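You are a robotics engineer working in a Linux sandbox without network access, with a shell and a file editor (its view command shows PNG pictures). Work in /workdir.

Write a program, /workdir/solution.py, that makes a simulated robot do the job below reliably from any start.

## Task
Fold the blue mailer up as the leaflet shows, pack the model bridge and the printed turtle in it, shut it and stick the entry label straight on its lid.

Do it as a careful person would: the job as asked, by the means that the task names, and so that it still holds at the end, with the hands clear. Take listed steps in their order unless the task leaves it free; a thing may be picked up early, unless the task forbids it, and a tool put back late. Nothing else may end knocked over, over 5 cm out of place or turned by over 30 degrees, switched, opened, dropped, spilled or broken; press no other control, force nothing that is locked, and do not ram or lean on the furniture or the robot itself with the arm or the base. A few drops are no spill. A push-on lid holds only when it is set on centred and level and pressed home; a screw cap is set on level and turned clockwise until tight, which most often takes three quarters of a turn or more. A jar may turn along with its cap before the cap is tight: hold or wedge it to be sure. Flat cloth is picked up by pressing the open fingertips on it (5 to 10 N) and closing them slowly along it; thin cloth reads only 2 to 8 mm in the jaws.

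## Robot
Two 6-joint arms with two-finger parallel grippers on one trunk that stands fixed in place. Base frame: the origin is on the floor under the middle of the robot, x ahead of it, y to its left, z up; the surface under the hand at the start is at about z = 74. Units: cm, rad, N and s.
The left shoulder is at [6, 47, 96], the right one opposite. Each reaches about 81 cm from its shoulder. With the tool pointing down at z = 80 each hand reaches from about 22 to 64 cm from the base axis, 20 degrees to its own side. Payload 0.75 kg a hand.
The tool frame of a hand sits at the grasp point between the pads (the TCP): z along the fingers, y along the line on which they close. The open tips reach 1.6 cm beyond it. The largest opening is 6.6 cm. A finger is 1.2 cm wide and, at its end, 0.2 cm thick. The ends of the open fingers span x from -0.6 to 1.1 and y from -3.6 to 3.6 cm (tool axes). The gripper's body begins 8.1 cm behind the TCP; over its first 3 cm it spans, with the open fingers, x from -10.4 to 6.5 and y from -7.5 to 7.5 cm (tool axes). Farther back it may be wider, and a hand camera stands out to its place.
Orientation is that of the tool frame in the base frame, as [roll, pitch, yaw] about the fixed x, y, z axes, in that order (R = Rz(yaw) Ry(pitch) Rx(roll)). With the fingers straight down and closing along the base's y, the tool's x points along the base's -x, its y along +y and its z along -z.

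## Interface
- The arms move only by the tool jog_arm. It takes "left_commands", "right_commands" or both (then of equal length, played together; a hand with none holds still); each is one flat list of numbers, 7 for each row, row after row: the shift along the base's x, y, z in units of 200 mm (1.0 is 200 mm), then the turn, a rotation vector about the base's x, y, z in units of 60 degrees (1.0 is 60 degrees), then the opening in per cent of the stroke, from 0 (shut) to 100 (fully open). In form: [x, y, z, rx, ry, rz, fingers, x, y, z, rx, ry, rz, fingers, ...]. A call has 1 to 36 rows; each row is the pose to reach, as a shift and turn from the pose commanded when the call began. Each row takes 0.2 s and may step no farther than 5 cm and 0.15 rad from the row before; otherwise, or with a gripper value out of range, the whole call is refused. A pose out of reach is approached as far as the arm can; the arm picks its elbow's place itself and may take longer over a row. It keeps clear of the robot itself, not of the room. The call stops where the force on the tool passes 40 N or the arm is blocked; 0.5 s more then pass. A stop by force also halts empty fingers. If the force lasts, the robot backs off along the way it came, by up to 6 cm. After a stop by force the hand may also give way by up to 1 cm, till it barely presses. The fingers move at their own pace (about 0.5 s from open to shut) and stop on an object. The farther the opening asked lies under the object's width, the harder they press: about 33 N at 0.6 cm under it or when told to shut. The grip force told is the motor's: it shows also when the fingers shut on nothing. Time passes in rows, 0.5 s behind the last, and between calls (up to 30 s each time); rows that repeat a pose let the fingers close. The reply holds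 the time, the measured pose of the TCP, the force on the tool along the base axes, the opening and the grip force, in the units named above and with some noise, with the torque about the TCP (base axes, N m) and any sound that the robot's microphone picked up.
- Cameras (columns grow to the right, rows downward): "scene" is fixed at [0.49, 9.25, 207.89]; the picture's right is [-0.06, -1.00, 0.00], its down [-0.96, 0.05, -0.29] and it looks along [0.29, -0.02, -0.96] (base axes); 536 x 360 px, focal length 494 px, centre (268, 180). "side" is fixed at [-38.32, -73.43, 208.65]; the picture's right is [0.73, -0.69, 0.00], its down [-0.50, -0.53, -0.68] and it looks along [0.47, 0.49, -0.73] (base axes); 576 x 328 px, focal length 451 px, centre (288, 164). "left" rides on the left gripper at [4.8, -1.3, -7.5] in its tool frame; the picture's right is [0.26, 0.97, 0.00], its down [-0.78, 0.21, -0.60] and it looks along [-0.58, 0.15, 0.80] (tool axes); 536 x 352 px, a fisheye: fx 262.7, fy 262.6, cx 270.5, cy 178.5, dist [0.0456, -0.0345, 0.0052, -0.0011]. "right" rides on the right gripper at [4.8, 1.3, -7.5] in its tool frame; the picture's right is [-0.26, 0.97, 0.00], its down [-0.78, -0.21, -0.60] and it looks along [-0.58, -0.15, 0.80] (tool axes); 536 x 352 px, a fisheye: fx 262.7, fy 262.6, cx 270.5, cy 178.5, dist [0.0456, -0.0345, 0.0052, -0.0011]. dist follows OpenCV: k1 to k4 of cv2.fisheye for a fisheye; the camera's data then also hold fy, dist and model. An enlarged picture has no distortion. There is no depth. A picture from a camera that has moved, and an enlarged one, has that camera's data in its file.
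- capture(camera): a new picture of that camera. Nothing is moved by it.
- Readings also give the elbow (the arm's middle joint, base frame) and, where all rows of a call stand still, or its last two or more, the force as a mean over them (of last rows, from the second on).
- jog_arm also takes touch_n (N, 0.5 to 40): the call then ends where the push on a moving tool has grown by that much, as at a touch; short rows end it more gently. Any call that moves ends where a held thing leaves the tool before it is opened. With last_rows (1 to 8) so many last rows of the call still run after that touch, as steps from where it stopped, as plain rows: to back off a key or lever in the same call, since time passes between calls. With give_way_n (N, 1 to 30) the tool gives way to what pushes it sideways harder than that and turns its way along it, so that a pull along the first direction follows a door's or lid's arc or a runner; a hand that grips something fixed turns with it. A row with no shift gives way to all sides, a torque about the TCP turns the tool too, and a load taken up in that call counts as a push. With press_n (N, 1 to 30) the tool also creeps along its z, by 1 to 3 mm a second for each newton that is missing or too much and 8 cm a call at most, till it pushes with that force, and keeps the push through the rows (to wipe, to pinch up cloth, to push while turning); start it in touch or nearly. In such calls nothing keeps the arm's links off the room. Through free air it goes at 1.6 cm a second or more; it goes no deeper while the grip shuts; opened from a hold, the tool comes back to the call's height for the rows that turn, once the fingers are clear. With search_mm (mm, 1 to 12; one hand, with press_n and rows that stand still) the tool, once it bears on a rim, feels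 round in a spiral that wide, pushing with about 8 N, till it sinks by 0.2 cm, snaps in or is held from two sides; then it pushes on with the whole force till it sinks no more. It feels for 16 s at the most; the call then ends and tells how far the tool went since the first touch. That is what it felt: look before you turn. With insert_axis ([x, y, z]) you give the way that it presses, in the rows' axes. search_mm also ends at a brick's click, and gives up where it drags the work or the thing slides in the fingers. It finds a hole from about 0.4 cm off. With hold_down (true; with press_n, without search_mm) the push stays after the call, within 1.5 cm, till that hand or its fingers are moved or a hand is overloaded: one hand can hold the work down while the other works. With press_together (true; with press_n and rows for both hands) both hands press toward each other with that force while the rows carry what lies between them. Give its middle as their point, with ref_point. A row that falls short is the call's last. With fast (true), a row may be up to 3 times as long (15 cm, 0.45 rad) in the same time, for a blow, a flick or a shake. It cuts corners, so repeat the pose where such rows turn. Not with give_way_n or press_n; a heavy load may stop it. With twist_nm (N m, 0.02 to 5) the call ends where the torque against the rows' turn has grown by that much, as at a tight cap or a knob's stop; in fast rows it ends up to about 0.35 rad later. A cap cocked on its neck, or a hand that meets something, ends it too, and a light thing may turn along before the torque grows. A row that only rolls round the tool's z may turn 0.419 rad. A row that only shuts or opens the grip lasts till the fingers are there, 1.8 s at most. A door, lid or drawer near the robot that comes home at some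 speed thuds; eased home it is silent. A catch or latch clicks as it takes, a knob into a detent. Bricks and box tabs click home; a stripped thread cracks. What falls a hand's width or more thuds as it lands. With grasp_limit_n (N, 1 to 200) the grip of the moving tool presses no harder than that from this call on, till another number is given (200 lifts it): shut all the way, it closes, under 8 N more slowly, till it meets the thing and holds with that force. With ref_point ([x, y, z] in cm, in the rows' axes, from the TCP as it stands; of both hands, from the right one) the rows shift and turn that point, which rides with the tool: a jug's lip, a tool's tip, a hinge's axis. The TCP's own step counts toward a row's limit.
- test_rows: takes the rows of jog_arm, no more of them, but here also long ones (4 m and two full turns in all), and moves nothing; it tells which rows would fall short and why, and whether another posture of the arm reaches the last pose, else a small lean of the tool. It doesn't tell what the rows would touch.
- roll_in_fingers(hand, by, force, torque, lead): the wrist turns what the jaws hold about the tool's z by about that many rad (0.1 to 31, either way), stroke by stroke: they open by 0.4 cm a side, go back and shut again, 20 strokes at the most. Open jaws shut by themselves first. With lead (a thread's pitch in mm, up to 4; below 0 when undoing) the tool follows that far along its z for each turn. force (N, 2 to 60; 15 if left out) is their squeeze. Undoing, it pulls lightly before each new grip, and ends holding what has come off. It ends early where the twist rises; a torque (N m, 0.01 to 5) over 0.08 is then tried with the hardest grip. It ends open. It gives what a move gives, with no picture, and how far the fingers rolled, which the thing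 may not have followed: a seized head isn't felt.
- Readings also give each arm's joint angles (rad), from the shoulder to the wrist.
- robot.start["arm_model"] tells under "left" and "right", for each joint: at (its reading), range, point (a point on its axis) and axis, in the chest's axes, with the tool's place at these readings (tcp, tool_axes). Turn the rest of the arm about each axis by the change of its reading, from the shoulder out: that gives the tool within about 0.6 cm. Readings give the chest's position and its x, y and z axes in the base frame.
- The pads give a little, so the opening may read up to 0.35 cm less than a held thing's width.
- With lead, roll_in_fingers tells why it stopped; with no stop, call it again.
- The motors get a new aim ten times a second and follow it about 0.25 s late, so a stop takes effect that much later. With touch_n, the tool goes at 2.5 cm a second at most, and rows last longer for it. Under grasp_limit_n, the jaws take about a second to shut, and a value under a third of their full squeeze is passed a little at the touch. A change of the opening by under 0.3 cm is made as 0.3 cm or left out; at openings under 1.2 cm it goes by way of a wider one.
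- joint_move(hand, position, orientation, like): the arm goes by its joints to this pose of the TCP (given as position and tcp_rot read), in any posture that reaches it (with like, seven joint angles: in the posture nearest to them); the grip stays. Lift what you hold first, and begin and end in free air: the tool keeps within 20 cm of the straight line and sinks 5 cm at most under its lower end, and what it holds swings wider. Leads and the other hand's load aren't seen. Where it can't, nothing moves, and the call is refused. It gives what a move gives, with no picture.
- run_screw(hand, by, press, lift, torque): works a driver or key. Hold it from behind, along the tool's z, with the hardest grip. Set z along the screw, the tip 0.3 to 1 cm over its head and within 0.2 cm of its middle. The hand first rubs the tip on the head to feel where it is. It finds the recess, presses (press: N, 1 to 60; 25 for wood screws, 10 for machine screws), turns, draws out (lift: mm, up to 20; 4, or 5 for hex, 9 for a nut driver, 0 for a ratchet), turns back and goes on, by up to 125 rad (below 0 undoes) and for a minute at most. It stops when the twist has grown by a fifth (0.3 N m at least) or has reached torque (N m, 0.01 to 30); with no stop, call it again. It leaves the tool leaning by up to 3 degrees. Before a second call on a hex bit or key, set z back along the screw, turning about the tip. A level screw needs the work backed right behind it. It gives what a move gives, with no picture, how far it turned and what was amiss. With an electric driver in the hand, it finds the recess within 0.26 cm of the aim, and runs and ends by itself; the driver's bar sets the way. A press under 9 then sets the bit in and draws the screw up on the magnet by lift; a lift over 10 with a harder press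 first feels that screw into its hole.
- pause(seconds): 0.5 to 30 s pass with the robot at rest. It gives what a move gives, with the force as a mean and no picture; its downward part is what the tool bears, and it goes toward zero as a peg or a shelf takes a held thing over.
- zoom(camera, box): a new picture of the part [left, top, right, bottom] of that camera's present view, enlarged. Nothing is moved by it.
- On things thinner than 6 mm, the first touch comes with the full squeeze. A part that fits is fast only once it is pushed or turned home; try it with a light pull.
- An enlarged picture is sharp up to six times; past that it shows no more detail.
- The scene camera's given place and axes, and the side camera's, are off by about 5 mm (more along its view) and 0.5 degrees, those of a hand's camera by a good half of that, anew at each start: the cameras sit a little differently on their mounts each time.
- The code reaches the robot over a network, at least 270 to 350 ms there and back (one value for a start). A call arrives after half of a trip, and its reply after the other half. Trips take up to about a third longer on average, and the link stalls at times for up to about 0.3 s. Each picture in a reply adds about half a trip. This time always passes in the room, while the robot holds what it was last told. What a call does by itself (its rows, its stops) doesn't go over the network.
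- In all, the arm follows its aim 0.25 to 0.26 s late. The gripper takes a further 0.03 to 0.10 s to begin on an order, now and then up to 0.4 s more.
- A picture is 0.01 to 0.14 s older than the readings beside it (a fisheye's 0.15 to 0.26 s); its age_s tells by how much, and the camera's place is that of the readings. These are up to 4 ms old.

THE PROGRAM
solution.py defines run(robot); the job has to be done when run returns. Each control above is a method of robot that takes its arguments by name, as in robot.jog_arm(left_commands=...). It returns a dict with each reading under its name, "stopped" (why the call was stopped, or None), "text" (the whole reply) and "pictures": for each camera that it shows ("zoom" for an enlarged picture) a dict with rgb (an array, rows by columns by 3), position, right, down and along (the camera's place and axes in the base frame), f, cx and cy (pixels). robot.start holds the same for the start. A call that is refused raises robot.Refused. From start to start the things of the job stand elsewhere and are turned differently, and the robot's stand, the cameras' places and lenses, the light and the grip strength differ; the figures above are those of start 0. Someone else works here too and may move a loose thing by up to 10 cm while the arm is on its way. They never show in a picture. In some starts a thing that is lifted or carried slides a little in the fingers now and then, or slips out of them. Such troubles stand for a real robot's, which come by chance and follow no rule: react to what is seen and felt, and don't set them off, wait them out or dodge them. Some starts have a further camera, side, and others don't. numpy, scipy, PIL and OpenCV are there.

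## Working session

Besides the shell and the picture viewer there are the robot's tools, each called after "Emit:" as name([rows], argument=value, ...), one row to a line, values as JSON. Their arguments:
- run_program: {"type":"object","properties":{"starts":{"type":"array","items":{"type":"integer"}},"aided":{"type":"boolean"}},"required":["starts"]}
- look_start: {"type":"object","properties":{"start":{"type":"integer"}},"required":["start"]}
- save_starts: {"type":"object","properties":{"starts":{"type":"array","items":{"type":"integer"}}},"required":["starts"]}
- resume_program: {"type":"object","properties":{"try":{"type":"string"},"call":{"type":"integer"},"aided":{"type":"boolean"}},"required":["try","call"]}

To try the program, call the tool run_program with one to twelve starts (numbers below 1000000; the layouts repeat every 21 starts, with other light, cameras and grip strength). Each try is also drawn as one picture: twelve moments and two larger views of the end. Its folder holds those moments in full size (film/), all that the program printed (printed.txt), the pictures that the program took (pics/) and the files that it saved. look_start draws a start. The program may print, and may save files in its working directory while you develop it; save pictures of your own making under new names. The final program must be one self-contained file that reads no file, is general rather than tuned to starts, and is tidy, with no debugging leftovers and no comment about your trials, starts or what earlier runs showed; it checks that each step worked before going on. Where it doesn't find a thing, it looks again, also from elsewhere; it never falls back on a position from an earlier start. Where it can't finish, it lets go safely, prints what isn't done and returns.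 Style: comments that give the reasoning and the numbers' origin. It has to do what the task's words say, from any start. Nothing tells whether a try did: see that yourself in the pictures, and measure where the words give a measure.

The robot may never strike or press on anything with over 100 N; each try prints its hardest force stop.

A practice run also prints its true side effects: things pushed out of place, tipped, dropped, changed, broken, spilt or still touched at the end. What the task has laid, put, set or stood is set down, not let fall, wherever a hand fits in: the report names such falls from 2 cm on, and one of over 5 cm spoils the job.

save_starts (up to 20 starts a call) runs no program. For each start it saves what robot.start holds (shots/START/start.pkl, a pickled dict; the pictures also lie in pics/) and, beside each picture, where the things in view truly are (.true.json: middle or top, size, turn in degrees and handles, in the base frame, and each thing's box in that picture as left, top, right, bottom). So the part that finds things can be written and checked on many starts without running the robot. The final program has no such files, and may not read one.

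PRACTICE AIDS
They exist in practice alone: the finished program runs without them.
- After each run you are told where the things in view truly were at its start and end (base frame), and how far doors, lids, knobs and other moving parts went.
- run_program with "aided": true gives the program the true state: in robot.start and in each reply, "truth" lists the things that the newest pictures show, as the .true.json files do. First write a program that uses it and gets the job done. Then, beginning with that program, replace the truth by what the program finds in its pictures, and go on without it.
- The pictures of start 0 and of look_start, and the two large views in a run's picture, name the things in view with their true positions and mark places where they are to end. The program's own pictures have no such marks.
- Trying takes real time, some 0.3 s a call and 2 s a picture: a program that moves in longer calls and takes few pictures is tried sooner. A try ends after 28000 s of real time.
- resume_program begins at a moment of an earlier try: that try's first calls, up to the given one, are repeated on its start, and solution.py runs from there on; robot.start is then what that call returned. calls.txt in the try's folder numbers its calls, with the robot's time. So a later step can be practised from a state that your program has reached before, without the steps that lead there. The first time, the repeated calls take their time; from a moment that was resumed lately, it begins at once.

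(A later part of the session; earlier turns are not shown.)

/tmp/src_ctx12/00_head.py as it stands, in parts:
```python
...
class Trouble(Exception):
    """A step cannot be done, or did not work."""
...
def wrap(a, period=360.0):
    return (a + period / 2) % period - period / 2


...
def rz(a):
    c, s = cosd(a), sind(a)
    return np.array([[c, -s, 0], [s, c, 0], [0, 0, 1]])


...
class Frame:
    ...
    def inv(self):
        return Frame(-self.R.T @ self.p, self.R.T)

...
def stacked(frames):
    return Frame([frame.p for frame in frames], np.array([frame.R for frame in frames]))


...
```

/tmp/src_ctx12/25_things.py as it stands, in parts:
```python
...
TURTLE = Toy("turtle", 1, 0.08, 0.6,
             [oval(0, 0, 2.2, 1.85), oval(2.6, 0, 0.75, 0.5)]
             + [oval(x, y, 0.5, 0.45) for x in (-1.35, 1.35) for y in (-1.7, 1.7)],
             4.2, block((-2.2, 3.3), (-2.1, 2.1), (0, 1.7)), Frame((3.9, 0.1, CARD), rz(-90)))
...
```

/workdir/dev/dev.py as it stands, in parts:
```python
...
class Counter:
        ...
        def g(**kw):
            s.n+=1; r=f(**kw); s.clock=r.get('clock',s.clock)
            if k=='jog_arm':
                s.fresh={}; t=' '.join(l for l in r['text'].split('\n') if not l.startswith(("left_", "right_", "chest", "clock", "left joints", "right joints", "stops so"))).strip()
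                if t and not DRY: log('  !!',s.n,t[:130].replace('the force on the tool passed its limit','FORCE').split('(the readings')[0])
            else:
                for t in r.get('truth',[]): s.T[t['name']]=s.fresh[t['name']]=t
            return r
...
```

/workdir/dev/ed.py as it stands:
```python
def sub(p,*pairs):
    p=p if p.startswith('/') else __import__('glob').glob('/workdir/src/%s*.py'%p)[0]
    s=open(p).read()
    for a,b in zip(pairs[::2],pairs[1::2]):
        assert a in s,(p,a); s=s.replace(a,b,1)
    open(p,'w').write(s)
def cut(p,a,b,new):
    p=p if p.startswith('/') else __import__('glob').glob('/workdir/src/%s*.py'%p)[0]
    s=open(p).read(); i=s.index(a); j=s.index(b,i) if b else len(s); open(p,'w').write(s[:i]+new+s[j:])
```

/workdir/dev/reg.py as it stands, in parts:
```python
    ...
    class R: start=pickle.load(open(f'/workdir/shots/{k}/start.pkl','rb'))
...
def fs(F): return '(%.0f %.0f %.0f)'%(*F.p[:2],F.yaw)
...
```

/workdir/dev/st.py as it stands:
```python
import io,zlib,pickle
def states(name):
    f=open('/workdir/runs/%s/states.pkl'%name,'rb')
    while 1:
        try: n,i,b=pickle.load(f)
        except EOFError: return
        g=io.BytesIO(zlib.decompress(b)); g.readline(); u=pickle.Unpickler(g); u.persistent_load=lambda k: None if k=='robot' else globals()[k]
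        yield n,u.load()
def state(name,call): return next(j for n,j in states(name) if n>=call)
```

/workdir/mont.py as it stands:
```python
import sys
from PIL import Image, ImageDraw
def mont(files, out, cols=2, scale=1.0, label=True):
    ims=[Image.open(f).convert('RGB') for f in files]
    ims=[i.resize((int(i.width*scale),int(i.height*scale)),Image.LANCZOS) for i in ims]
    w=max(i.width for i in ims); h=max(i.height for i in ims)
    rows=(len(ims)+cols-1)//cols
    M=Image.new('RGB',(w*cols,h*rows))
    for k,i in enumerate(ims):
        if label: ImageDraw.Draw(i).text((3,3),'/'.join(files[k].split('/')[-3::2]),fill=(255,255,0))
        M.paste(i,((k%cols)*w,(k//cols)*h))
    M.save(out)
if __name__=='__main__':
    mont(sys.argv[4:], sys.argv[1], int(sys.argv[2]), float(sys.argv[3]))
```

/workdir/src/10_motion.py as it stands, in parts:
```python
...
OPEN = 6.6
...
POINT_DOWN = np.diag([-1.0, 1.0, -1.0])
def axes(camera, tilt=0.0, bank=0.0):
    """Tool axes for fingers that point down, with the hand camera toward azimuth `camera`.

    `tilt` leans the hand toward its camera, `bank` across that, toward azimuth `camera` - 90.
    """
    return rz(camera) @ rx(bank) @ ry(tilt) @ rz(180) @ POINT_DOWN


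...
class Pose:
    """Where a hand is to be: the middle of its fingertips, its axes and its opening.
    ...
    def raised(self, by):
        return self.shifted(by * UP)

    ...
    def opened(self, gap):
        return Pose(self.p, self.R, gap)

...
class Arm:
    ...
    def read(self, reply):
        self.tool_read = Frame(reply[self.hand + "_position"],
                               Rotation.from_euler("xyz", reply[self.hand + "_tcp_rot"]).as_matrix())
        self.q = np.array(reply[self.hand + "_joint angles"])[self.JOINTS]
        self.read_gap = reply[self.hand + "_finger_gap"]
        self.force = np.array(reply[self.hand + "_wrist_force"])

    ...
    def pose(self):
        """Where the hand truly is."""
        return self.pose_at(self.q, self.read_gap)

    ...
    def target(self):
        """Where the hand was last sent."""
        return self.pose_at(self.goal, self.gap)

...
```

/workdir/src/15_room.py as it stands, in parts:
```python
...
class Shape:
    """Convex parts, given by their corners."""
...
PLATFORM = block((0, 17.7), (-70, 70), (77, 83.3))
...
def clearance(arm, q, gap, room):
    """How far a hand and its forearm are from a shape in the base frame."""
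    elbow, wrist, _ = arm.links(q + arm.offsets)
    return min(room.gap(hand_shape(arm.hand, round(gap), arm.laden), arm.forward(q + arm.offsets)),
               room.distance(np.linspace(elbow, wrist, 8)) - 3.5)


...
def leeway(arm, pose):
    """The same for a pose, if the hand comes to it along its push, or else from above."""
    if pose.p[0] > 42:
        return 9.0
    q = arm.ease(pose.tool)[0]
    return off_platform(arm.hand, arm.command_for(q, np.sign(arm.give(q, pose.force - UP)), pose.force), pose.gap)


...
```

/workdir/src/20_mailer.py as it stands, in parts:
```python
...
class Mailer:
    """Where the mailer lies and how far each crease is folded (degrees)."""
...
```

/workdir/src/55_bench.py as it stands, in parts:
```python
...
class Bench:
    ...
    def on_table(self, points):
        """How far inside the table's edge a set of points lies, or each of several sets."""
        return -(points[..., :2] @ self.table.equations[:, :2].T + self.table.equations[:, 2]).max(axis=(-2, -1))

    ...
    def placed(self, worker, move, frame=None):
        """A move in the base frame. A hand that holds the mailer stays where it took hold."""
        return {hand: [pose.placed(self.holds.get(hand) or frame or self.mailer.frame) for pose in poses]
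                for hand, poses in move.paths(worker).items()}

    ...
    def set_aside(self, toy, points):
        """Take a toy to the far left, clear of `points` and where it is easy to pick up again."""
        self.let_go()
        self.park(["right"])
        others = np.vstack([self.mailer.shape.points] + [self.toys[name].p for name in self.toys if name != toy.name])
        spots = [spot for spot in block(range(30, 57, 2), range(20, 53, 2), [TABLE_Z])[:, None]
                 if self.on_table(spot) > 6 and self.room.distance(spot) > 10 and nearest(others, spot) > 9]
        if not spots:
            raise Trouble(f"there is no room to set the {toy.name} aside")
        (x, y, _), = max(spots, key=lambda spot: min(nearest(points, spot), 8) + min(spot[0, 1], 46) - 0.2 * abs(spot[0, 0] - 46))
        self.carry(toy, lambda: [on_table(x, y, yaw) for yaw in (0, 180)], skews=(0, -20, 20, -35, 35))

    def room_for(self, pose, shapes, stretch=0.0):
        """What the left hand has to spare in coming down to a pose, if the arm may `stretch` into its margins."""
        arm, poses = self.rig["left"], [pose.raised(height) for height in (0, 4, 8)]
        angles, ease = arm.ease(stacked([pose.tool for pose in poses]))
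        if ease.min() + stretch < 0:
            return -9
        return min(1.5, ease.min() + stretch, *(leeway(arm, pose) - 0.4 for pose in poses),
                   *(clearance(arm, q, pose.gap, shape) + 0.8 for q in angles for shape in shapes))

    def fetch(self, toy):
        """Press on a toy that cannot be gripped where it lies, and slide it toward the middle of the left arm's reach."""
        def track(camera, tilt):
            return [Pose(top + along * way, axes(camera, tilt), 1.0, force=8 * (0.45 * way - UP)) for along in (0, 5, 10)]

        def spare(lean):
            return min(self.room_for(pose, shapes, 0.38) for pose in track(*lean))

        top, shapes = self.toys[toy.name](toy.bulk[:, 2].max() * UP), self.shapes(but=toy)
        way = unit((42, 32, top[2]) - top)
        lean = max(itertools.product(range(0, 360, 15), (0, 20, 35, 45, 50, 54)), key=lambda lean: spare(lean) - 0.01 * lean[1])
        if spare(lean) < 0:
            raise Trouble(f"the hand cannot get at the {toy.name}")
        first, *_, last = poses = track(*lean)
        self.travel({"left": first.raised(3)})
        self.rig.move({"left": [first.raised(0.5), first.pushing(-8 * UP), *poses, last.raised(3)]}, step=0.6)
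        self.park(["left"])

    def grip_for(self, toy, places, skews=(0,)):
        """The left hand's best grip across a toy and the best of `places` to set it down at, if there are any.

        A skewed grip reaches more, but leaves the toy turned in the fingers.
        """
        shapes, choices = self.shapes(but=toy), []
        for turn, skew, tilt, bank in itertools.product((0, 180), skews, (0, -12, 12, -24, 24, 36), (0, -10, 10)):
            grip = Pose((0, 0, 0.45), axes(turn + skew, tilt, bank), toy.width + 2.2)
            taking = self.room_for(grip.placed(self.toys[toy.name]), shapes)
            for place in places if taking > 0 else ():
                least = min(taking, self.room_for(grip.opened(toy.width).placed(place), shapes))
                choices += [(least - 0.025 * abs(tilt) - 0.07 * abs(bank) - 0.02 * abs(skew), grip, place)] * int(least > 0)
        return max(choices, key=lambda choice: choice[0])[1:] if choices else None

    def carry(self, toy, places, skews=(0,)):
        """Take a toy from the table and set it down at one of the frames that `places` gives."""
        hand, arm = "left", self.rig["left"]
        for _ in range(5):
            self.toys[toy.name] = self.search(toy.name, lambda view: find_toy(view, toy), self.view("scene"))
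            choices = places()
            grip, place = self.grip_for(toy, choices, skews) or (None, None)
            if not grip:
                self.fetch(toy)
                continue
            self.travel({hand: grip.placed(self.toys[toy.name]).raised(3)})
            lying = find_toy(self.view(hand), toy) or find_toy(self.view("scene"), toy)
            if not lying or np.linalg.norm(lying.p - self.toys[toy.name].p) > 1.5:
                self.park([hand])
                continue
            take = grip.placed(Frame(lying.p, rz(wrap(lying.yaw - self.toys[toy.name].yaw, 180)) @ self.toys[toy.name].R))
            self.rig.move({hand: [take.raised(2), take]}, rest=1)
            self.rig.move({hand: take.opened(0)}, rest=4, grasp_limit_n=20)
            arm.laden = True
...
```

```bash
cd /workdir && cat runs/109_start53/trace.txt | cut -c1-120; cd runs/109_start53; python3 ../../mont.py /tmp/v.png 3 0.8 va0.png vb0.png vc0.png va1.png vb1.png vc1.png
```

```text
    m 48 f l [ 16.5 -19.8   4.7] e[-0.1 -0.1 -0.2] F[-1 11  4] g1.0
    m 49 f l [ 16.5 -19.8   1.7] e[-0.  -0.3  0.5] F[ 1 -2  9] g1.0
    m 52 f l [ 16.5 -17.8   1.7] e[ 0.3  0.7 -1.2] F[  0 -14  -4] g1.0
[67.3, 5.8, 74.8] [67.5  6.2 75.7]
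    m 54 f l [ 16.5 -17.8   4.7] e[ 0.3  0.1 -0.1] F[  2 -11  -6] g1.0
    m 55 f l [20.1 39.7 22. ] e[-0.1 -0.   0.1] F[ 4 -4  1] g1.0
    m 57 f l [ 16.5 -19.8   4.2] e[0.  0.  0.3] F[-1 11  4] g2.3
    m 58 f l [ 16.5 -19.8   1.2] e[ 0.1 -0.5  0.7] F[-1  5 13] g2.3
    m 61 f l [ 16.5 -17.8   1.2] e[-0.1  0.3 -0.7] F[  0 -13  -1] g2.3
[67.4, 6.3, 74.8] [67.4  6.2 75.2]
    m 63 f l [ 16.5 -17.8   4.2] e[ 0.2  0.  -0.1] F[  0 -10  -6] g2.3
    m 64 f l [20.1 39.7 22. ] e[-0.1  0.1 -0.1] F[ 4 -3  0] g2.3
```

View /tmp/v.png

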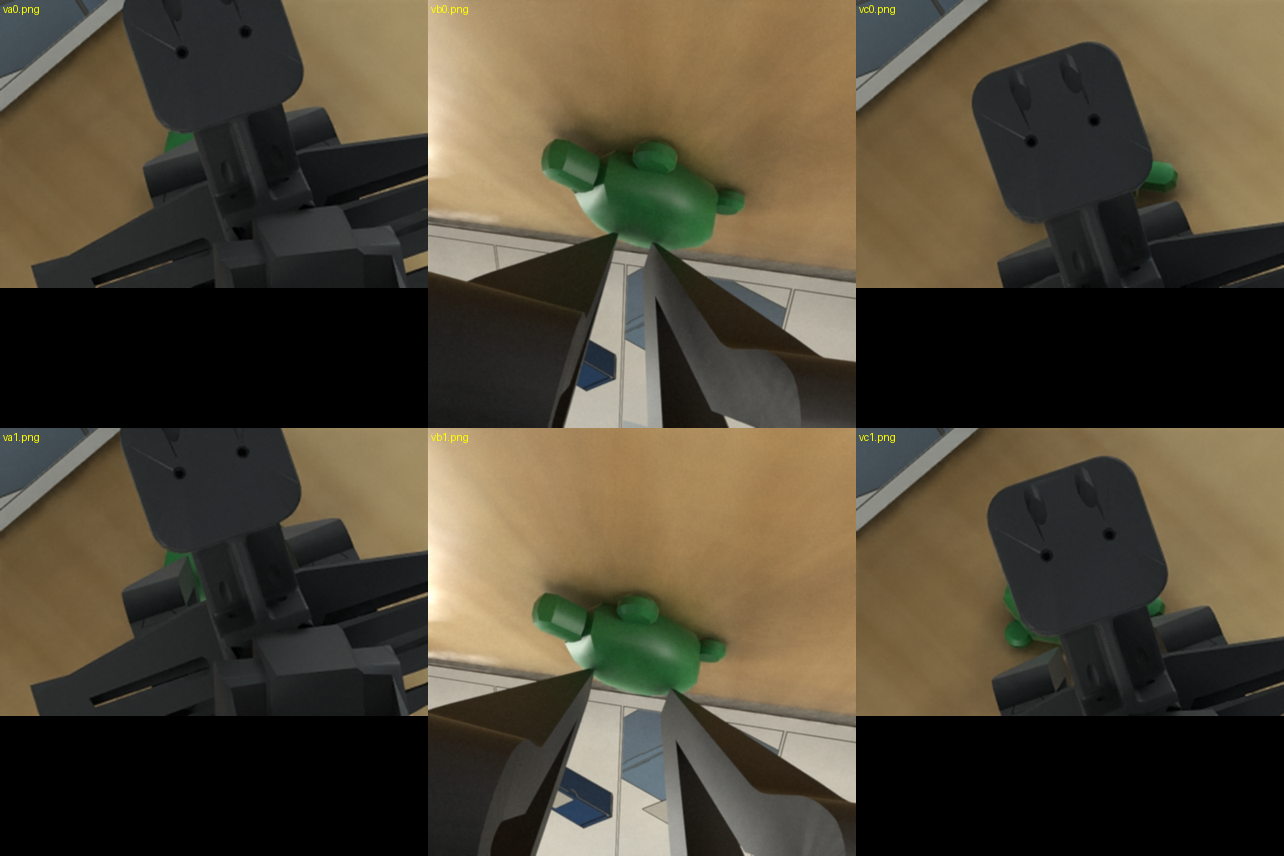

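```bash
cd /workdir
python3 - <<'E'
exec(open('dev/ed.py').read())
cut('55','    def room_for(','    def carry(','''    def grip_for(self, toy, places, skews=(0,)):
        """The left hand's best grip across a toy and the best of `places` to set it down at, if there are any.

        A skewed grip reaches more, but leaves the toy turned in the fingers.
        """
        def spare(pose):
            poses = [pose.raised(height) for height in (0, 4, 8)]
            angles, ease = arm.ease(stacked([pose.tool for pose in poses]))
            if ease.min() < -0.3:
                return -9
            return min(1.5, ease.min() + 0.3, *(leeway(arm, pose) - 0.4 for pose in poses),
                       *(clearance(arm, q, pose.gap, shape) + 0.8 for q in angles for shape in shapes))

        def cost(lean):
            return np.abs(lean[1:]) @ (0.02, 0.025, 0.07)

        arm, shapes, score, best = self.rig["left"], self.shapes(but=toy), -np.inf, None
        for lean in sorted(itertools.product((0, 180), skews, (-24, -12, 0, 12, 24, 36, 44, 52), (-10, 0, 10)), key=cost):
            if 1.5 - cost(lean) <= score:
                break
            grip = Pose((0, 0, 0.45), axes(lean[0] + lean[1], *lean[2:]), OPEN if lean[1] else toy.width + 2.2)
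            taking = spare(grip.placed(self.toys[toy.name]))
            for place in places if taking > 0 else ():
                least = min(taking, spare(grip.opened(toy.width).placed(place)))
                if least > 0 and least - cost(lean) > score:
                    score, best = least - cost(lean), (grip, place)
        return best

''')
sub('55','''                self.fetch(toy)
                continue
''','''                raise Trouble(f"the hand cannot get at the {toy.name}")
''','''        for _ in range(5):
            self.toys[toy.name] = self.search''','''        for _ in range(4):
            self.toys[toy.name] = self.search''','skews=(0, -20, 20, -35, 35))','skews=range(-60, 61, 15))')
E
cat > /tmp/a10.py <<'E'
exec(open('/workdir/dev/reg.py').read().split("if __name__")[0]); exec(open('/workdir/dev/st.py').read())
def lean(g): 
    e=Rotation.from_matrix(g.R@(rz(180)@POINT_DOWN).T).as_euler('ZXY',degrees=True); return e
j=state('102_start53',46); j.toys['turtle']=on_table(67.5,6.2,-150)
t=time.time(); r=j.grip_for(TURTLE,[on_table(46,46,y) for y in (0,180)],range(-60,61,15)); print(r and (lean(r[0]),r[1].yaw),time.time()-t)
j=state('106_start47',53); print(fs(j.toys['turtle']),j.toys['turtle'].p,lean(j.rig['left'].target.placed(j.toys['turtle'].inv())), j.K((21.9,32.7,74)),j.K.yaw)
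t=time.time(); r=j.grip_for(TURTLE,[on_table(46,46,y) for y in (0,180)],range(-60,61,15)); print(r and (lean(r[0]),r[1].yaw),time.time()-t)
j=state('106_start47',55); print(j.rig['left'].target.p,lean(j.rig['left'].target))
E
OMP_NUM_THREADS=1 python3 /tmp/a10.py; ls runs/106_start47/pics/*.png | sed -n 22,33p | xargs python3 mont.py /tmp/v.png 6 0.4
```

```text
None 0.060900211334228516
(22 34 -99) [21.6 33.6 74. ] [145.  10.  36.] [21.4 33.  74. ] 0.19470494113536818
(array([-60.,   0., -24.]), np.float64(0.0)) 0.755072832107544
[21.5 33.6 74.5] [46. 10. 36.]
```

View /tmp/v.png

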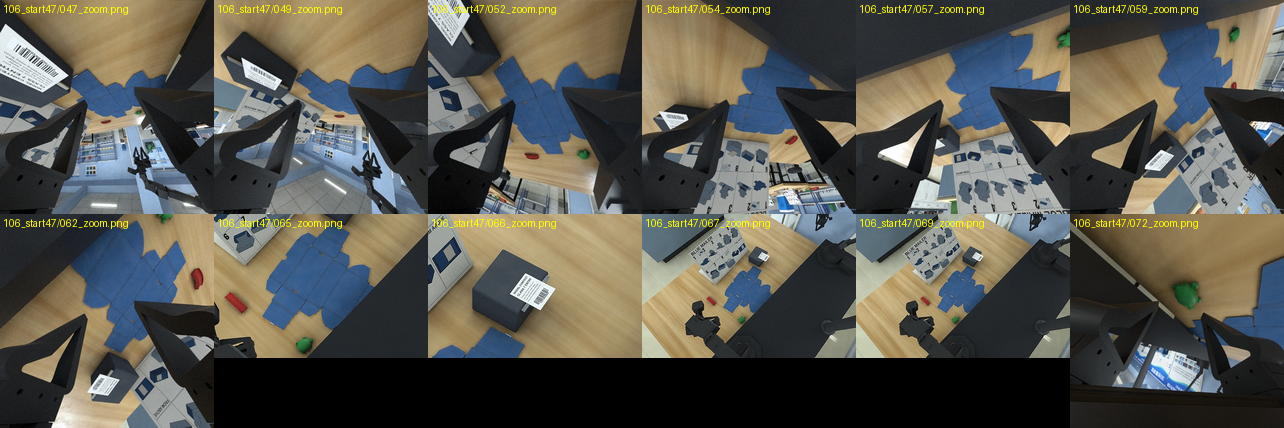

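```bash
cd /workdir && python3 - <<'E'
exec(open('dev/ed.py').read())
cut('55','        def cost(lean):','    def carry(','''        def cost(skew, tilt):
            return 0.025 * (abs(skew) + abs(tilt))

        arm, shapes, score, best = self.rig["left"], self.shapes(but=toy), -np.inf, None
        leans = sorted(itertools.product(skews, (-36, -24, -12, 0, 12, 24, 36, 44, 52)), key=lambda lean: cost(*lean))
        for (skew, tilt), turn in itertools.product(leans, (0, 180)):
            if 1.5 - cost(skew, tilt) <= score:
                break
            grip = Pose((0, 0, 0.45), axes(turn + skew, tilt), min(toy.width + 2.2 + abs(skew) / 25, OPEN))
            taking = spare(grip.placed(self.toys[toy.name]))
            for place in places if taking > 0 else ():
                least = min(taking, spare(grip.opened(toy.width).placed(place)))
                if least > 0 and least - cost(skew, tilt) > score:
                    score, best = least - cost(skew, tilt), (grip, place)
        return best

''')
sub('55','skews=range(-60, 61, 15))','skews=range(-45, 46, 15))','for yaw in (0, 180)], skews','for yaw in (0, 180, 30, 210, -30, 150)], skews')
E
cat > /tmp/a10.py <<'E'
exec(open('/workdir/dev/reg.py').read().split("if __name__")[0]); exec(open('/workdir/dev/st.py').read())
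def lean(g): 
    e=Rotation.from_matrix(g.R@(rz(180)@POINT_DOWN).T).as_euler('ZXY',degrees=True); return '%3.0f/%3.0f'%(wrap(e[0],180),e[2])
j=state('106_start47',53); j.mailer=Mailer(on_table(36,-10,-90)); del j.toys['bridge']; j.room=Shape([PLATFORM])
for xy in ((21.6,33.6),(19.5,33),(17.5,33),(21,15),(19,15),(22,45),(60,25),(64,15),(66,10),(67,8)):
  o=[]
  for yaw in (-99,-69,-39,-9,21,51):
    j.toys['turtle']=on_table(*xy,yaw); r=j.grip_for(TURTLE,[on_table(46,46,y) for y in (0,180,30,210,-30,150)],range(-45,46,15)); o.append(lean(r[0])+'>%4.0f'%r[1].yaw if r else '     -      ')
  print('%12s'%(xy,),' | '.join(o),flush=True)
E
OMP_NUM_THREADS=1 python3 /tmp/a10.py
```

```text
(21.6, 33.6) -45/-36>   0 |  45/-36>   0 |   0/-36>   0 |  15/ 12> 180 |   0/-24>   0 | -30/-24>   0
  (19.5, 33)      -       |      -       |  45/ 24>   0 |  15/ 24>  30 | -15/ 24> -30 | -45/ 24>   0
  (17.5, 33)      -       |      -       |      -       |      -       |      -       |      -      
    (21, 15) -45/-36>   0 |  45/-36>   0 |  30/ 24>   0 |   0/ 24>  30 |   0/-36>   0 | -45/ 24>   0
    (19, 15)      -       |      -       |  45/ 24>   0 |  15/ 24>   0 | -15/ 24>   0 | -45/ 24>   0
    (22, 45) -45/-36>   0 |  30/-36>   0 |   0/-36>   0 |   0/-24>   0 |   0/-24>   0 | -15/-36>   0
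    (60, 25)   0/-12> 180 |   0/-12> 180 |   0/-12> 180 |   0/ 12>   0 |   0/-12> 180 |   0/-12> 180
    (64, 15)  45/-36>   0 |  15/-36>   0 |   0/-36> 180 |   0/-36> 180 | -30/-36>   0 | -45/ 44>   0
    (66, 10)  45/ 52>   0 |  30/ 44>   0 |   0/ 44>  30 | -15/ 44> -30 | -45/ 44>   0 |      -      
     (67, 8)      -       |  30/ 52>   0 |   0/ 52>  30 | -15/ 52> -30 | -45/ 52>   0 |      -      
```

```bash
cd /workdir && cat mk.sh && wc -l src/* && cat dryall.sh sum.sh
```

```text
#!/usr/bin/env python3
import sys,glob,zlib,base64,os
os.chdir('/workdir')
exp=sys.argv[1] if len(sys.argv)>1 else 'dev/e.py'
s=''.join(open(f).read() for f in sorted(glob.glob('src/*.py')))
if exp!='final':
    res=name=None
    if len(sys.argv)>2:
        run,name=sys.argv[2].split(':'); d=sorted(glob.glob('runs/%s*'%run))[-1]
        if name[0]=='@':
            import pickle; f=open(d+'/states.pkl','rb')
            while 1:
                n,i,b=pickle.load(f)
                if n>=int(name[1:]): b=zlib.decompress(b); name='%d_'%(i-1); break
        else: b=open('%s/state_%s.pkl'%(d,name),'rb').read()
        res=base64.b64encode(zlib.compress(b)).decode(); print('resume',d,'call',int(b.split(b'\n')[0]))
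    s+=open('dev/dev.py').read()+'RESUME=%r\nFROM=%r\n'%(res,name)+open(exp).read()
compile(s,'solution.py','exec'); open('solution.py','w').write(s)
   104 src/00_head.py
   323 src/10_motion.py
   148 src/15_room.py
    98 src/20_mailer.py
    26 src/25_things.py
   343 src/30_vision.py
   348 src/40_fold.py
    55 src/45_label.py
   167 src/50_place.py
   363 src/55_bench.py
   246 src/60_job.py
  2221 total
#!/bin/bash
cd /workdir; export OMP_NUM_THREADS=1
L=${@:-$(seq 0 20)}
[ -z "$SHOW" ] && echo $L | tr ' ' '\n' | xargs -P 2 -I{} sh -c 'python3 dev/dry.py {} > /tmp/dry_{}.txt 2>&1'
for s in $L; do f=/tmp/dry_$s.txt; echo "$s: d$(grep -c ' drag' $f) s$(grep -c '  slide' $f) c$(grep -c carried $f) r$(grep -c 'Once more' $f) $(tail -1 $f | cut -c1-200 | sed 's/== 14: /OK /') $(grep 'Once more' $f | head -1 | cut -c18-)"; done
#!/bin/bash
# sum.sh RUN: one line per start, then its irregularities
cd /workdir/runs
for d in $1_start*; do f=$d/log.txt; echo "## ${d#*_} d$(grep -c ' drag' $f) s$(grep -c '  slide' $f) L$(grep -c '  L ' $f) $(tail -1 $f | cut -c1-220)"; grep -E '^  (!!|P) ' $f | grep -v 'heard: click$' | cut -c3-110 | head -${2:-6}; done
```

```bash
cd /workdir && (./dryall.sh > /tmp/dryall.out 2>&1 &) ; cat src/00_head.py src/10_motion.py
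```

```text
import collections
import contextlib
import copy
import functools
import itertools
import re

import cv2
import numpy as np
from scipy import ndimage
from scipy.optimize import approx_fprime, least_squares
from scipy.spatial import ConvexHull
from scipy.spatial.transform import Rotation

HANDS = ("left", "right")
SIDE = {"left": -1, "right": 1}          # which end of the mailer a hand works at
OTHER = {"left": "right", "right": "left"}
TABLE_Z = 74.0
U, V, UP = np.eye(3)


class Trouble(Exception):
    """A step cannot be done, or did not work."""


class OutOfReach(Trouble):
    """An arm cannot take a pose."""


# ---------------------------------------------------------------- geometry

def unit(v):
    v = np.asarray(v, float)
    return v / np.linalg.norm(v, axis=-1, keepdims=True)


def sind(a):
    return np.sin(np.radians(a))


def cosd(a):
    return np.cos(np.radians(a))


def wrap(a, period=360.0):
    return (a + period / 2) % period - period / 2


def rx(a):
    c, s = cosd(a), sind(a)
    return np.array([[1, 0, 0], [0, c, -s], [0, s, c]])


def ry(a):
    c, s = cosd(a), sind(a)
    return np.array([[c, 0, s], [0, 1, 0], [-s, 0, c]])


def rz(a):
    c, s = cosd(a), sind(a)
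    return np.array([[c, -s, 0], [s, c, 0], [0, 0, 1]])


def from_rotvec(v):
    return cv2.Rodrigues(np.asarray(v, float))[0]


def to_rotvec(R):
    return Rotation.from_matrix(R).as_rotvec()


class Frame:
    """A rigid placement: local points -> outer points."""

    def __init__(self, p=(0, 0, 0), R=None):
        self.p = np.array(p, float)
        self.R = np.eye(3) if R is None else R

    def __call__(self, points):
        return np.asarray(points, float) @ self.R.T + self.p

    def __matmul__(self, other):
        return Frame(self(other.p), self.R @ other.R)

    def inv(self):
        return Frame(-self.R.T @ self.p, self.R.T)

    @property
    def yaw(self):
        return np.degrees(np.arctan2(self.R[1, 0], self.R[0, 0]))


def stacked(frames):
    return Frame([frame.p for frame in frames], np.array([frame.R for frame in frames]))


def blend(a, b, share):
    return Frame(a.p + share * (b.p - a.p), from_rotvec(share * to_rotvec(b.R @ a.R.T)) @ a.R)


def apart(a, b, size=10):
    """How far two frames put a thing of this size from itself."""
    return np.linalg.norm(a.p - b.p) + size * np.linalg.norm(to_rotvec(b.R @ a.R.T))

# ---------------------------------------------------------------- the arms

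OPEN = 6.6
TIP = np.array([0.25, 0.0, 1.6])          # middle of the fingers' ends, tool frame
POINT_DOWN = np.diag([-1.0, 1.0, -1.0])


def axes(camera, tilt=0.0, bank=0.0):
    """Tool axes for fingers that point down, with the hand camera toward azimuth `camera`.

    `tilt` leans the hand toward its camera, `bank` across that, toward azimuth `camera` - 90.
    """
    return rz(camera) @ rx(bank) @ ry(tilt) @ rz(180) @ POINT_DOWN


def camera_frame(picture):
    right, down, along = (picture[axis] for axis in ("right", "down", "along"))
    return Frame(picture["position"], Rotation.from_matrix(np.column_stack([right, down, along])).as_matrix())


class Pose:
    """Where a hand is to be: the middle of its fingertips, its axes and its opening.

    With `finger`, `point` is the end of the finger that lies toward that direction.
    `force` is what the fingertips are to exert there.
    """

    def __init__(self, point, R, gap=0.0, finger=(0, 0, 0), force=(0, 0, 0)):
        self.p = np.asarray(point, float) - np.sign(R[:, 1] @ finger) * gap / 2 * R[:, 1]
        self.R = R
        self.gap = gap
        self.force = np.asarray(force, float)

    def mirrored(self):
        flip = np.array([-1, 1, 1])
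        return Pose(self.p * flip, flip[:, None] * self.R * [1, -1, 1], self.gap, force=self.force * flip)

    def of(self, hand):
        """Poses are written for the right hand."""
        return self if hand == "right" else self.mirrored()

    def placed(self, frame):
        return Pose(frame(self.p), frame.R @ self.R, self.gap, force=frame.R @ self.force)

    def pushing(self, force):
        return Pose(self.p, self.R, self.gap, force=force)

    def shifted(self, by):
        return Pose(self.p + by, self.R, self.gap)

    def raised(self, by):
        return self.shifted(by * UP)

    def backed(self, by):
        return self.shifted(-by * self.R[:, 2])

    def opened(self, gap):
        return Pose(self.p, self.R, gap)

    @property
    def tool(self):
        return Frame(self.p - self.R @ TIP, self.R)


class Arm:
    """Kinematics of one arm, with what makes it differ from its readings and commands."""

    JOINTS = [0, 1, 3, 4, 5, 6]                       # the third of the seven readings is a dummy
    TOOL = np.array([[0, 0, 1.0], [0, 1, 0], [-1, 0, 0]])   # tool axes in the last link's

    def __init__(self, hand, start):
        model = start["arm_model"][hand]
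        points = np.array(model["point"]) + start["chest position"]
        self.hand = hand
        self.shoulder = points[1]
        self.upper = np.linalg.norm(points[3] - points[1])
        self.fore = np.linalg.norm(points[5] - points[3])
        self.reach = np.linalg.norm(np.array(model["tcp"]) + start["chest position"] - points[5])
        bend = np.arccos(unit(points[3] - points[1]) @ unit(points[5] - points[3]))
        self.crook = model["at"][3] - bend             # the elbow sits ahead of the upper arm's line
        turn = np.sign(model["axis"][0][2])           # the left arm's three rolls count the other way
        self.sense = np.array([turn, 1, 1, turn, 1, turn])
        self.range = np.array(model["range"])[self.JOINTS]
        self.offsets = np.zeros(6)                    # true minus read joint angles
        self.mount = np.zeros(6)                      # the hand camera's shift (cm) and turn (rad)
        self.read(start)
        self.camera = self.tool_read.inv() @ camera_frame(start["pictures"][hand])
        self.gap = self.read_gap
        self.laden = False
        self.goal = self.q.copy()                     # read angles that the last move aimed at
        self.push = np.zeros(3)                       # and the force that it was to exert
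        self.drag = np.zeros(6)                       # side of the friction band of each joint
        # The hands start pointing straight down and hang below their command.
        self.command = Frame([*self.tool_read.p[:2], self.tool_read.p[2] + 0.65], POINT_DOWN)
        self.doubt = 0.7                              # the share of a miss that is put down to that guess

    def read(self, reply):
        self.tool_read = Frame(reply[self.hand + "_position"],
                               Rotation.from_euler("xyz", reply[self.hand + "_tcp_rot"]).as_matrix())
        self.q = np.array(reply[self.hand + "_joint angles"])[self.JOINTS]
        self.read_gap = reply[self.hand + "_finger_gap"]
        self.force = np.array(reply[self.hand + "_wrist_force"])

    def links(self, q):
        """Elbow, wrist and tool axes at the joint angles q."""
        a = np.degrees(q * self.sense)
        waist = rz(a[0])
        elbow = self.shoulder + waist @ ry(a[1] + np.degrees(self.crook)) @ (self.upper * UP)
        fore = waist @ ry(a[1] + a[2] - 90)
        return elbow, elbow + self.fore * fore[:, 0], fore @ rx(a[3]) @ ry(a[4]) @ rx(a[5]) @ self.TOOL

    def forward(self, q):
        _, wrist, R = self.links(q)
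        return Frame(wrist + self.reach * R[:, 2], R)

    def inverse(self, tool):
        """Joint angles for one tool frame or a stack of them, with the elbow up and the wrist bent down.

        Also gives how far the wrist is from the shoulder.
        """
        d = tool.p - self.reach * tool.R[..., 2] - self.shoulder
        far = np.linalg.norm(d, axis=-1)
        lift = np.arccos(np.clip((self.upper ** 2 + far ** 2 - self.fore ** 2) / (2 * self.upper * far), -1, 1))
        bend = np.arccos(np.clip((far ** 2 - self.upper ** 2 - self.fore ** 2) / (2 * self.upper * self.fore), -1, 1))
        waist, lean = np.arctan2(d[..., 1], d[..., 0]), np.arccos(d[..., 2] / far) - lift
        fore = Rotation.from_euler("ZY", np.stack([waist, lean + bend - np.pi / 2], -1))
        W = fore.inv().as_matrix() @ tool.R @ self.TOOL.T
        q = [waist, lean - self.crook, bend + self.crook, np.arctan2(W[..., 1, 0], -W[..., 2, 0]),
             np.arccos(np.clip(W[..., 0, 0], -1, 1)), np.arctan2(W[..., 0, 1], W[..., 0, 2])]
        return np.stack(q, -1) * self.sense, far

    def ease(self, tool):
        """Read joint angles for true tool frames, and their margin from the arm's limits (cm, or tenths of a rad)."""
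        q, far = self.inverse(tool)
        q = q - self.offsets
        stops = np.minimum(q - self.range[:, 0], self.range[:, 1] - q).min(-1)
        # The wrist has to pass the arm's own base. A straight wrist is singular: its two rolls would spin.
        return q, np.min([self.upper + self.fore - 0.7 - far, far - 15, 10 * (stops - 0.06), 10 * (q[..., 4] - 0.1)], axis=0)

    def angles_for(self, pose):
        q, margin = self.ease(pose.tool)
        if margin < -0.4:                             # the margins are for planning; a move may use some up
            raise OutOfReach(f"the {self.hand} arm cannot take its hand to {np.round(pose.p)}")
        return q

    def pose_at(self, q, gap):
        tool = self.forward(q + self.offsets)
        return Pose(tool(TIP), tool.R, gap)

    @property
    def pose(self):
        """Where the hand truly is."""
        return self.pose_at(self.q, self.read_gap)

    @property
    def target(self):
        """Where the hand was last sent."""
        return self.pose_at(self.goal, self.gap)

    def miss(self, pose):
        return apart(self.pose.tool, pose.tool)

    def load(self, q):
        """Gravity's moments (N m) on the joints, from rough link masses (kg)."""
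        elbow, wrist, R = self.links(q)
        out = rz(np.degrees(q[0] * self.sense[0]))[:, 0]
        e, w, t = (elbow - self.shoulder) @ out, (wrist - elbow) @ out, R[:, 2] @ out
        at_elbow = 0.0981 * (1.64 * w + 10.0 * t)
        return np.array([0, at_elbow + 0.0981 * 2.79 * e, at_elbow, 0, 0, 0])

    def sag(self, q):
        """How far the joints rest beyond their command (fitted: rad per N m)."""
        return self.load(q) * [0, 0.002, 0.0011, 0, 0, 0]

    def band(self, q):
        """How far friction makes each joint trail its command (fitted; it grows with load)."""
        return ([2, 2.5, 4, 3.4, 3.8, 3] + np.abs(self.load(q)) * [0, 1.2, 0.8, 0, 0, 0]) / 1000

    def give(self, q, force):
        """How far each joint's command has to lead for the fingertips to exert a force.

        The waist is by far the softest joint, so a plain push beyond a surface would
        come out askew. Measured: 3 mm/N across the arm, 0.5 along it and 0.85 downward.
        """
        if not force.any():
            return np.zeros(6)
        here = self.forward(q)(TIP)
        levers = np.array([self.forward(q + d)(TIP) - here for d in 1e-4 * np.eye(6)]) / 1e-2
        return levers @ force * [0.0125, 0.0029, 0.0033, 0.016, 0.003, 0]

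    def command_for(self, q, drag, push):
        return self.forward(q - self.sag(q) + drag * self.band(q) + self.give(q, push))

    def halt(self, push):
        """Guess the command of an arm that has not got to where it was sent."""
        self.command = self.command_for(self.q, 0, push)
        self.goal, self.push, self.doubt = self.q.copy(), push, 0.7

    def between(self, q0, pose, step, swing, least=1):
        """Joint angles, one set a row, that take the fingertips straight to a pose.

        With `swing` the wrist joints go evenly to their new angles, which keeps a large
        turn off the straight wrist and the roll's end stops; else the tool turns evenly.
        """
        first = self.pose_at(q0, pose.gap)
        q1 = self.angles_for(pose)
        turn = to_rotvec(pose.R @ first.R.T)
        spin = np.abs(q1 - q0).max() / 0.12 if swing else np.abs(q1 - q0).max() / 0.3
        count = int(np.ceil(max(1, least, np.linalg.norm(pose.p - first.p) / step, np.linalg.norm(turn) / 0.09, spin)))
        path = []
        for t in np.arange(1, count + 1) / count:
            point = first.p + t * (pose.p - first.p)
            if swing:
                q = q0 + t * (q1 - q0)
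                q[:3] = least_squares(lambda a: self.pose_at(np.r_[a, q[3:]], 0).p - point, q[:3], method="lm").x
            else:
                q = self.angles_for(Pose(point, from_rotvec(t * turn) @ first.R))
            if np.abs(q - (path[-1] if path else q0)).max() > 0.8:
                raise OutOfReach(f"the {self.hand} wrist would flip on the way to {np.round(pose.p)}")
            path.append(q)
        return path

    def plan(self, poses, step, swing):
        """Commands, one a row, that make up for sag and friction on the way through poses."""
        rows = []
        q0, drag, last, before, gap = self.goal, self.drag, self.command, self.push, self.gap
        for pose in poses:
            ramp = int(np.ceil(np.linalg.norm(pose.force - before) / 5))
            if pose.force.any():
                path = self.between(q0, pose, step, swing, ramp)
                ramp = len(path)
            else:                                     # stop pushing before leaving, or the work is dragged
                path = [q0] * ramp + self.between(q0, pose, step, swing)
            for i, q in enumerate(path, 1):
                push = pose.force if i >= ramp else before + (pose.force - before) * i / ramp
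                # A joint that moves by 2 mrad has to be pulled from the far edge of its band.
                drag = np.clip(drag + (q - q0) / 0.001, -1, 1)
                for share in np.arange(1, 0.4, -0.05):                # rather push less than be refused
                    command = self.command_for(q, drag, share * push)
                    if not push.any() or off_platform(self.hand, command, pose.gap) > 0.5:
                        break
                turn = to_rotvec(command.R @ last.R.T)
                parts = int(max(np.linalg.norm(turn) / 0.145, np.linalg.norm(command.p - last.p) / 4.8)) + 1
                for t in np.arange(1, parts + 1) / parts:
                    rows.append((blend(last, command, t), gap + (pose.gap - gap) * i / len(path), q, drag, push))
                q0, last = q, command
            before, gap = pose.force, pose.gap
        return rows


class Rig:
    """The robot, moved by true poses of its fingertips."""

    def __init__(self, robot):
        self.robot = robot
        self.arms = {hand: Arm(hand, robot.start) for hand in HANDS}
        self.scene_mount = np.zeros(6)                # the scene camera's shift (cm) and turn (rad)
        self.clicks = 0

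    def __getitem__(self, hand):
        return self.arms[hand]

    def take(self, reply):
        for arm in self.arms.values():
            arm.read(reply)
        self.clicks += sum("heard" in line and "click" in line for line in reply["text"].split("\n"))

    def move(self, paths, step=1.0, swing=False, rest=0, free=False, **options):
        """Take each named hand through its poses; `step` is cm a row.

        `free` says that the hands end in free air, where any miss is an error in the
        command that we keep track of, and is learnt from. Returns whether the move ran through.
        """
        plans = {hand: self[hand].plan([poses] if isinstance(poses, Pose) else poses, step, swing)
                 for hand, poses in paths.items()}
        count = max(map(len, plans.values())) + rest
        holding = {hand: arm.target.pushing(0.9 * arm.push) for hand, arm in self.arms.items()
                   if hand not in plans and arm.push.any()}
        if not self.play({hand: rows + rows[-1:] * (count - len(rows)) for hand, rows in plans.items()}, options):
            if holding:                               # a stop also ends the other hand's push
                self.move(holding)
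            return False
        if free:
            for hand in plans:
                arm = self[hand]
                miss = arm.pose.p - arm.target.p
                if np.linalg.norm(miss) > 0.9:        # more than friction explains
                    arm.doubt = 0.7
                arm.command.p += arm.doubt * np.clip(miss, -2, 2)
                arm.doubt = max(0.2, 0.65 * arm.doubt)
        return True

    def play(self, plans, options):
        """Send rows to the robot, 36 at a time."""
        while any(plans.values()):
            orders = {}
            for hand, rows in plans.items():
                start = self[hand].command
                orders[hand + "_commands"] = [float(n) for command, gap, *_ in rows[:36] for n in (
                    *(command.p - start.p) / 20, *to_rotvec(command.R @ start.R.T) / np.radians(60),
                    np.clip(100 * gap / OPEN, 0, 100))]
            reply = self.robot.jog_arm(**orders, **options)
            for hand, rows in plans.items():
                arm = self[hand]
                arm.command, arm.gap, arm.goal, arm.drag, arm.push = rows[:36][-1]
            self.take(reply)
            if not reply["stopped"] and "out of reach" not in reply["text"]:
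                plans = {hand: rows[36:] for hand, rows in plans.items()}
                continue
            for hand, arm in self.arms.items():
                if reply["stopped"]:                  # that resets both commands
                    arm.halt(np.zeros(3))
                elif f"{hand} hand out of reach" in reply["text"] or arm.miss(arm.target) > 3:
                    arm.halt(arm.push)
            # Card that slides from between the jaws is taken for a lost load; then the fold goes on.
            row = re.search(r"stopped in row (\d+).*left the tool", reply["text"])
            if not row or any(arm.laden for arm in self.arms.values()):
                return False
            for hand, rows in plans.items():
                command, *rest = rows[min(int(row[1]), len(rows)) - 1]
                plans[hand] = [(blend(self[hand].command, command, t), *rest) for t in (0.35, 0.7, 1)] + rows[int(row[1]):]
        return True
```

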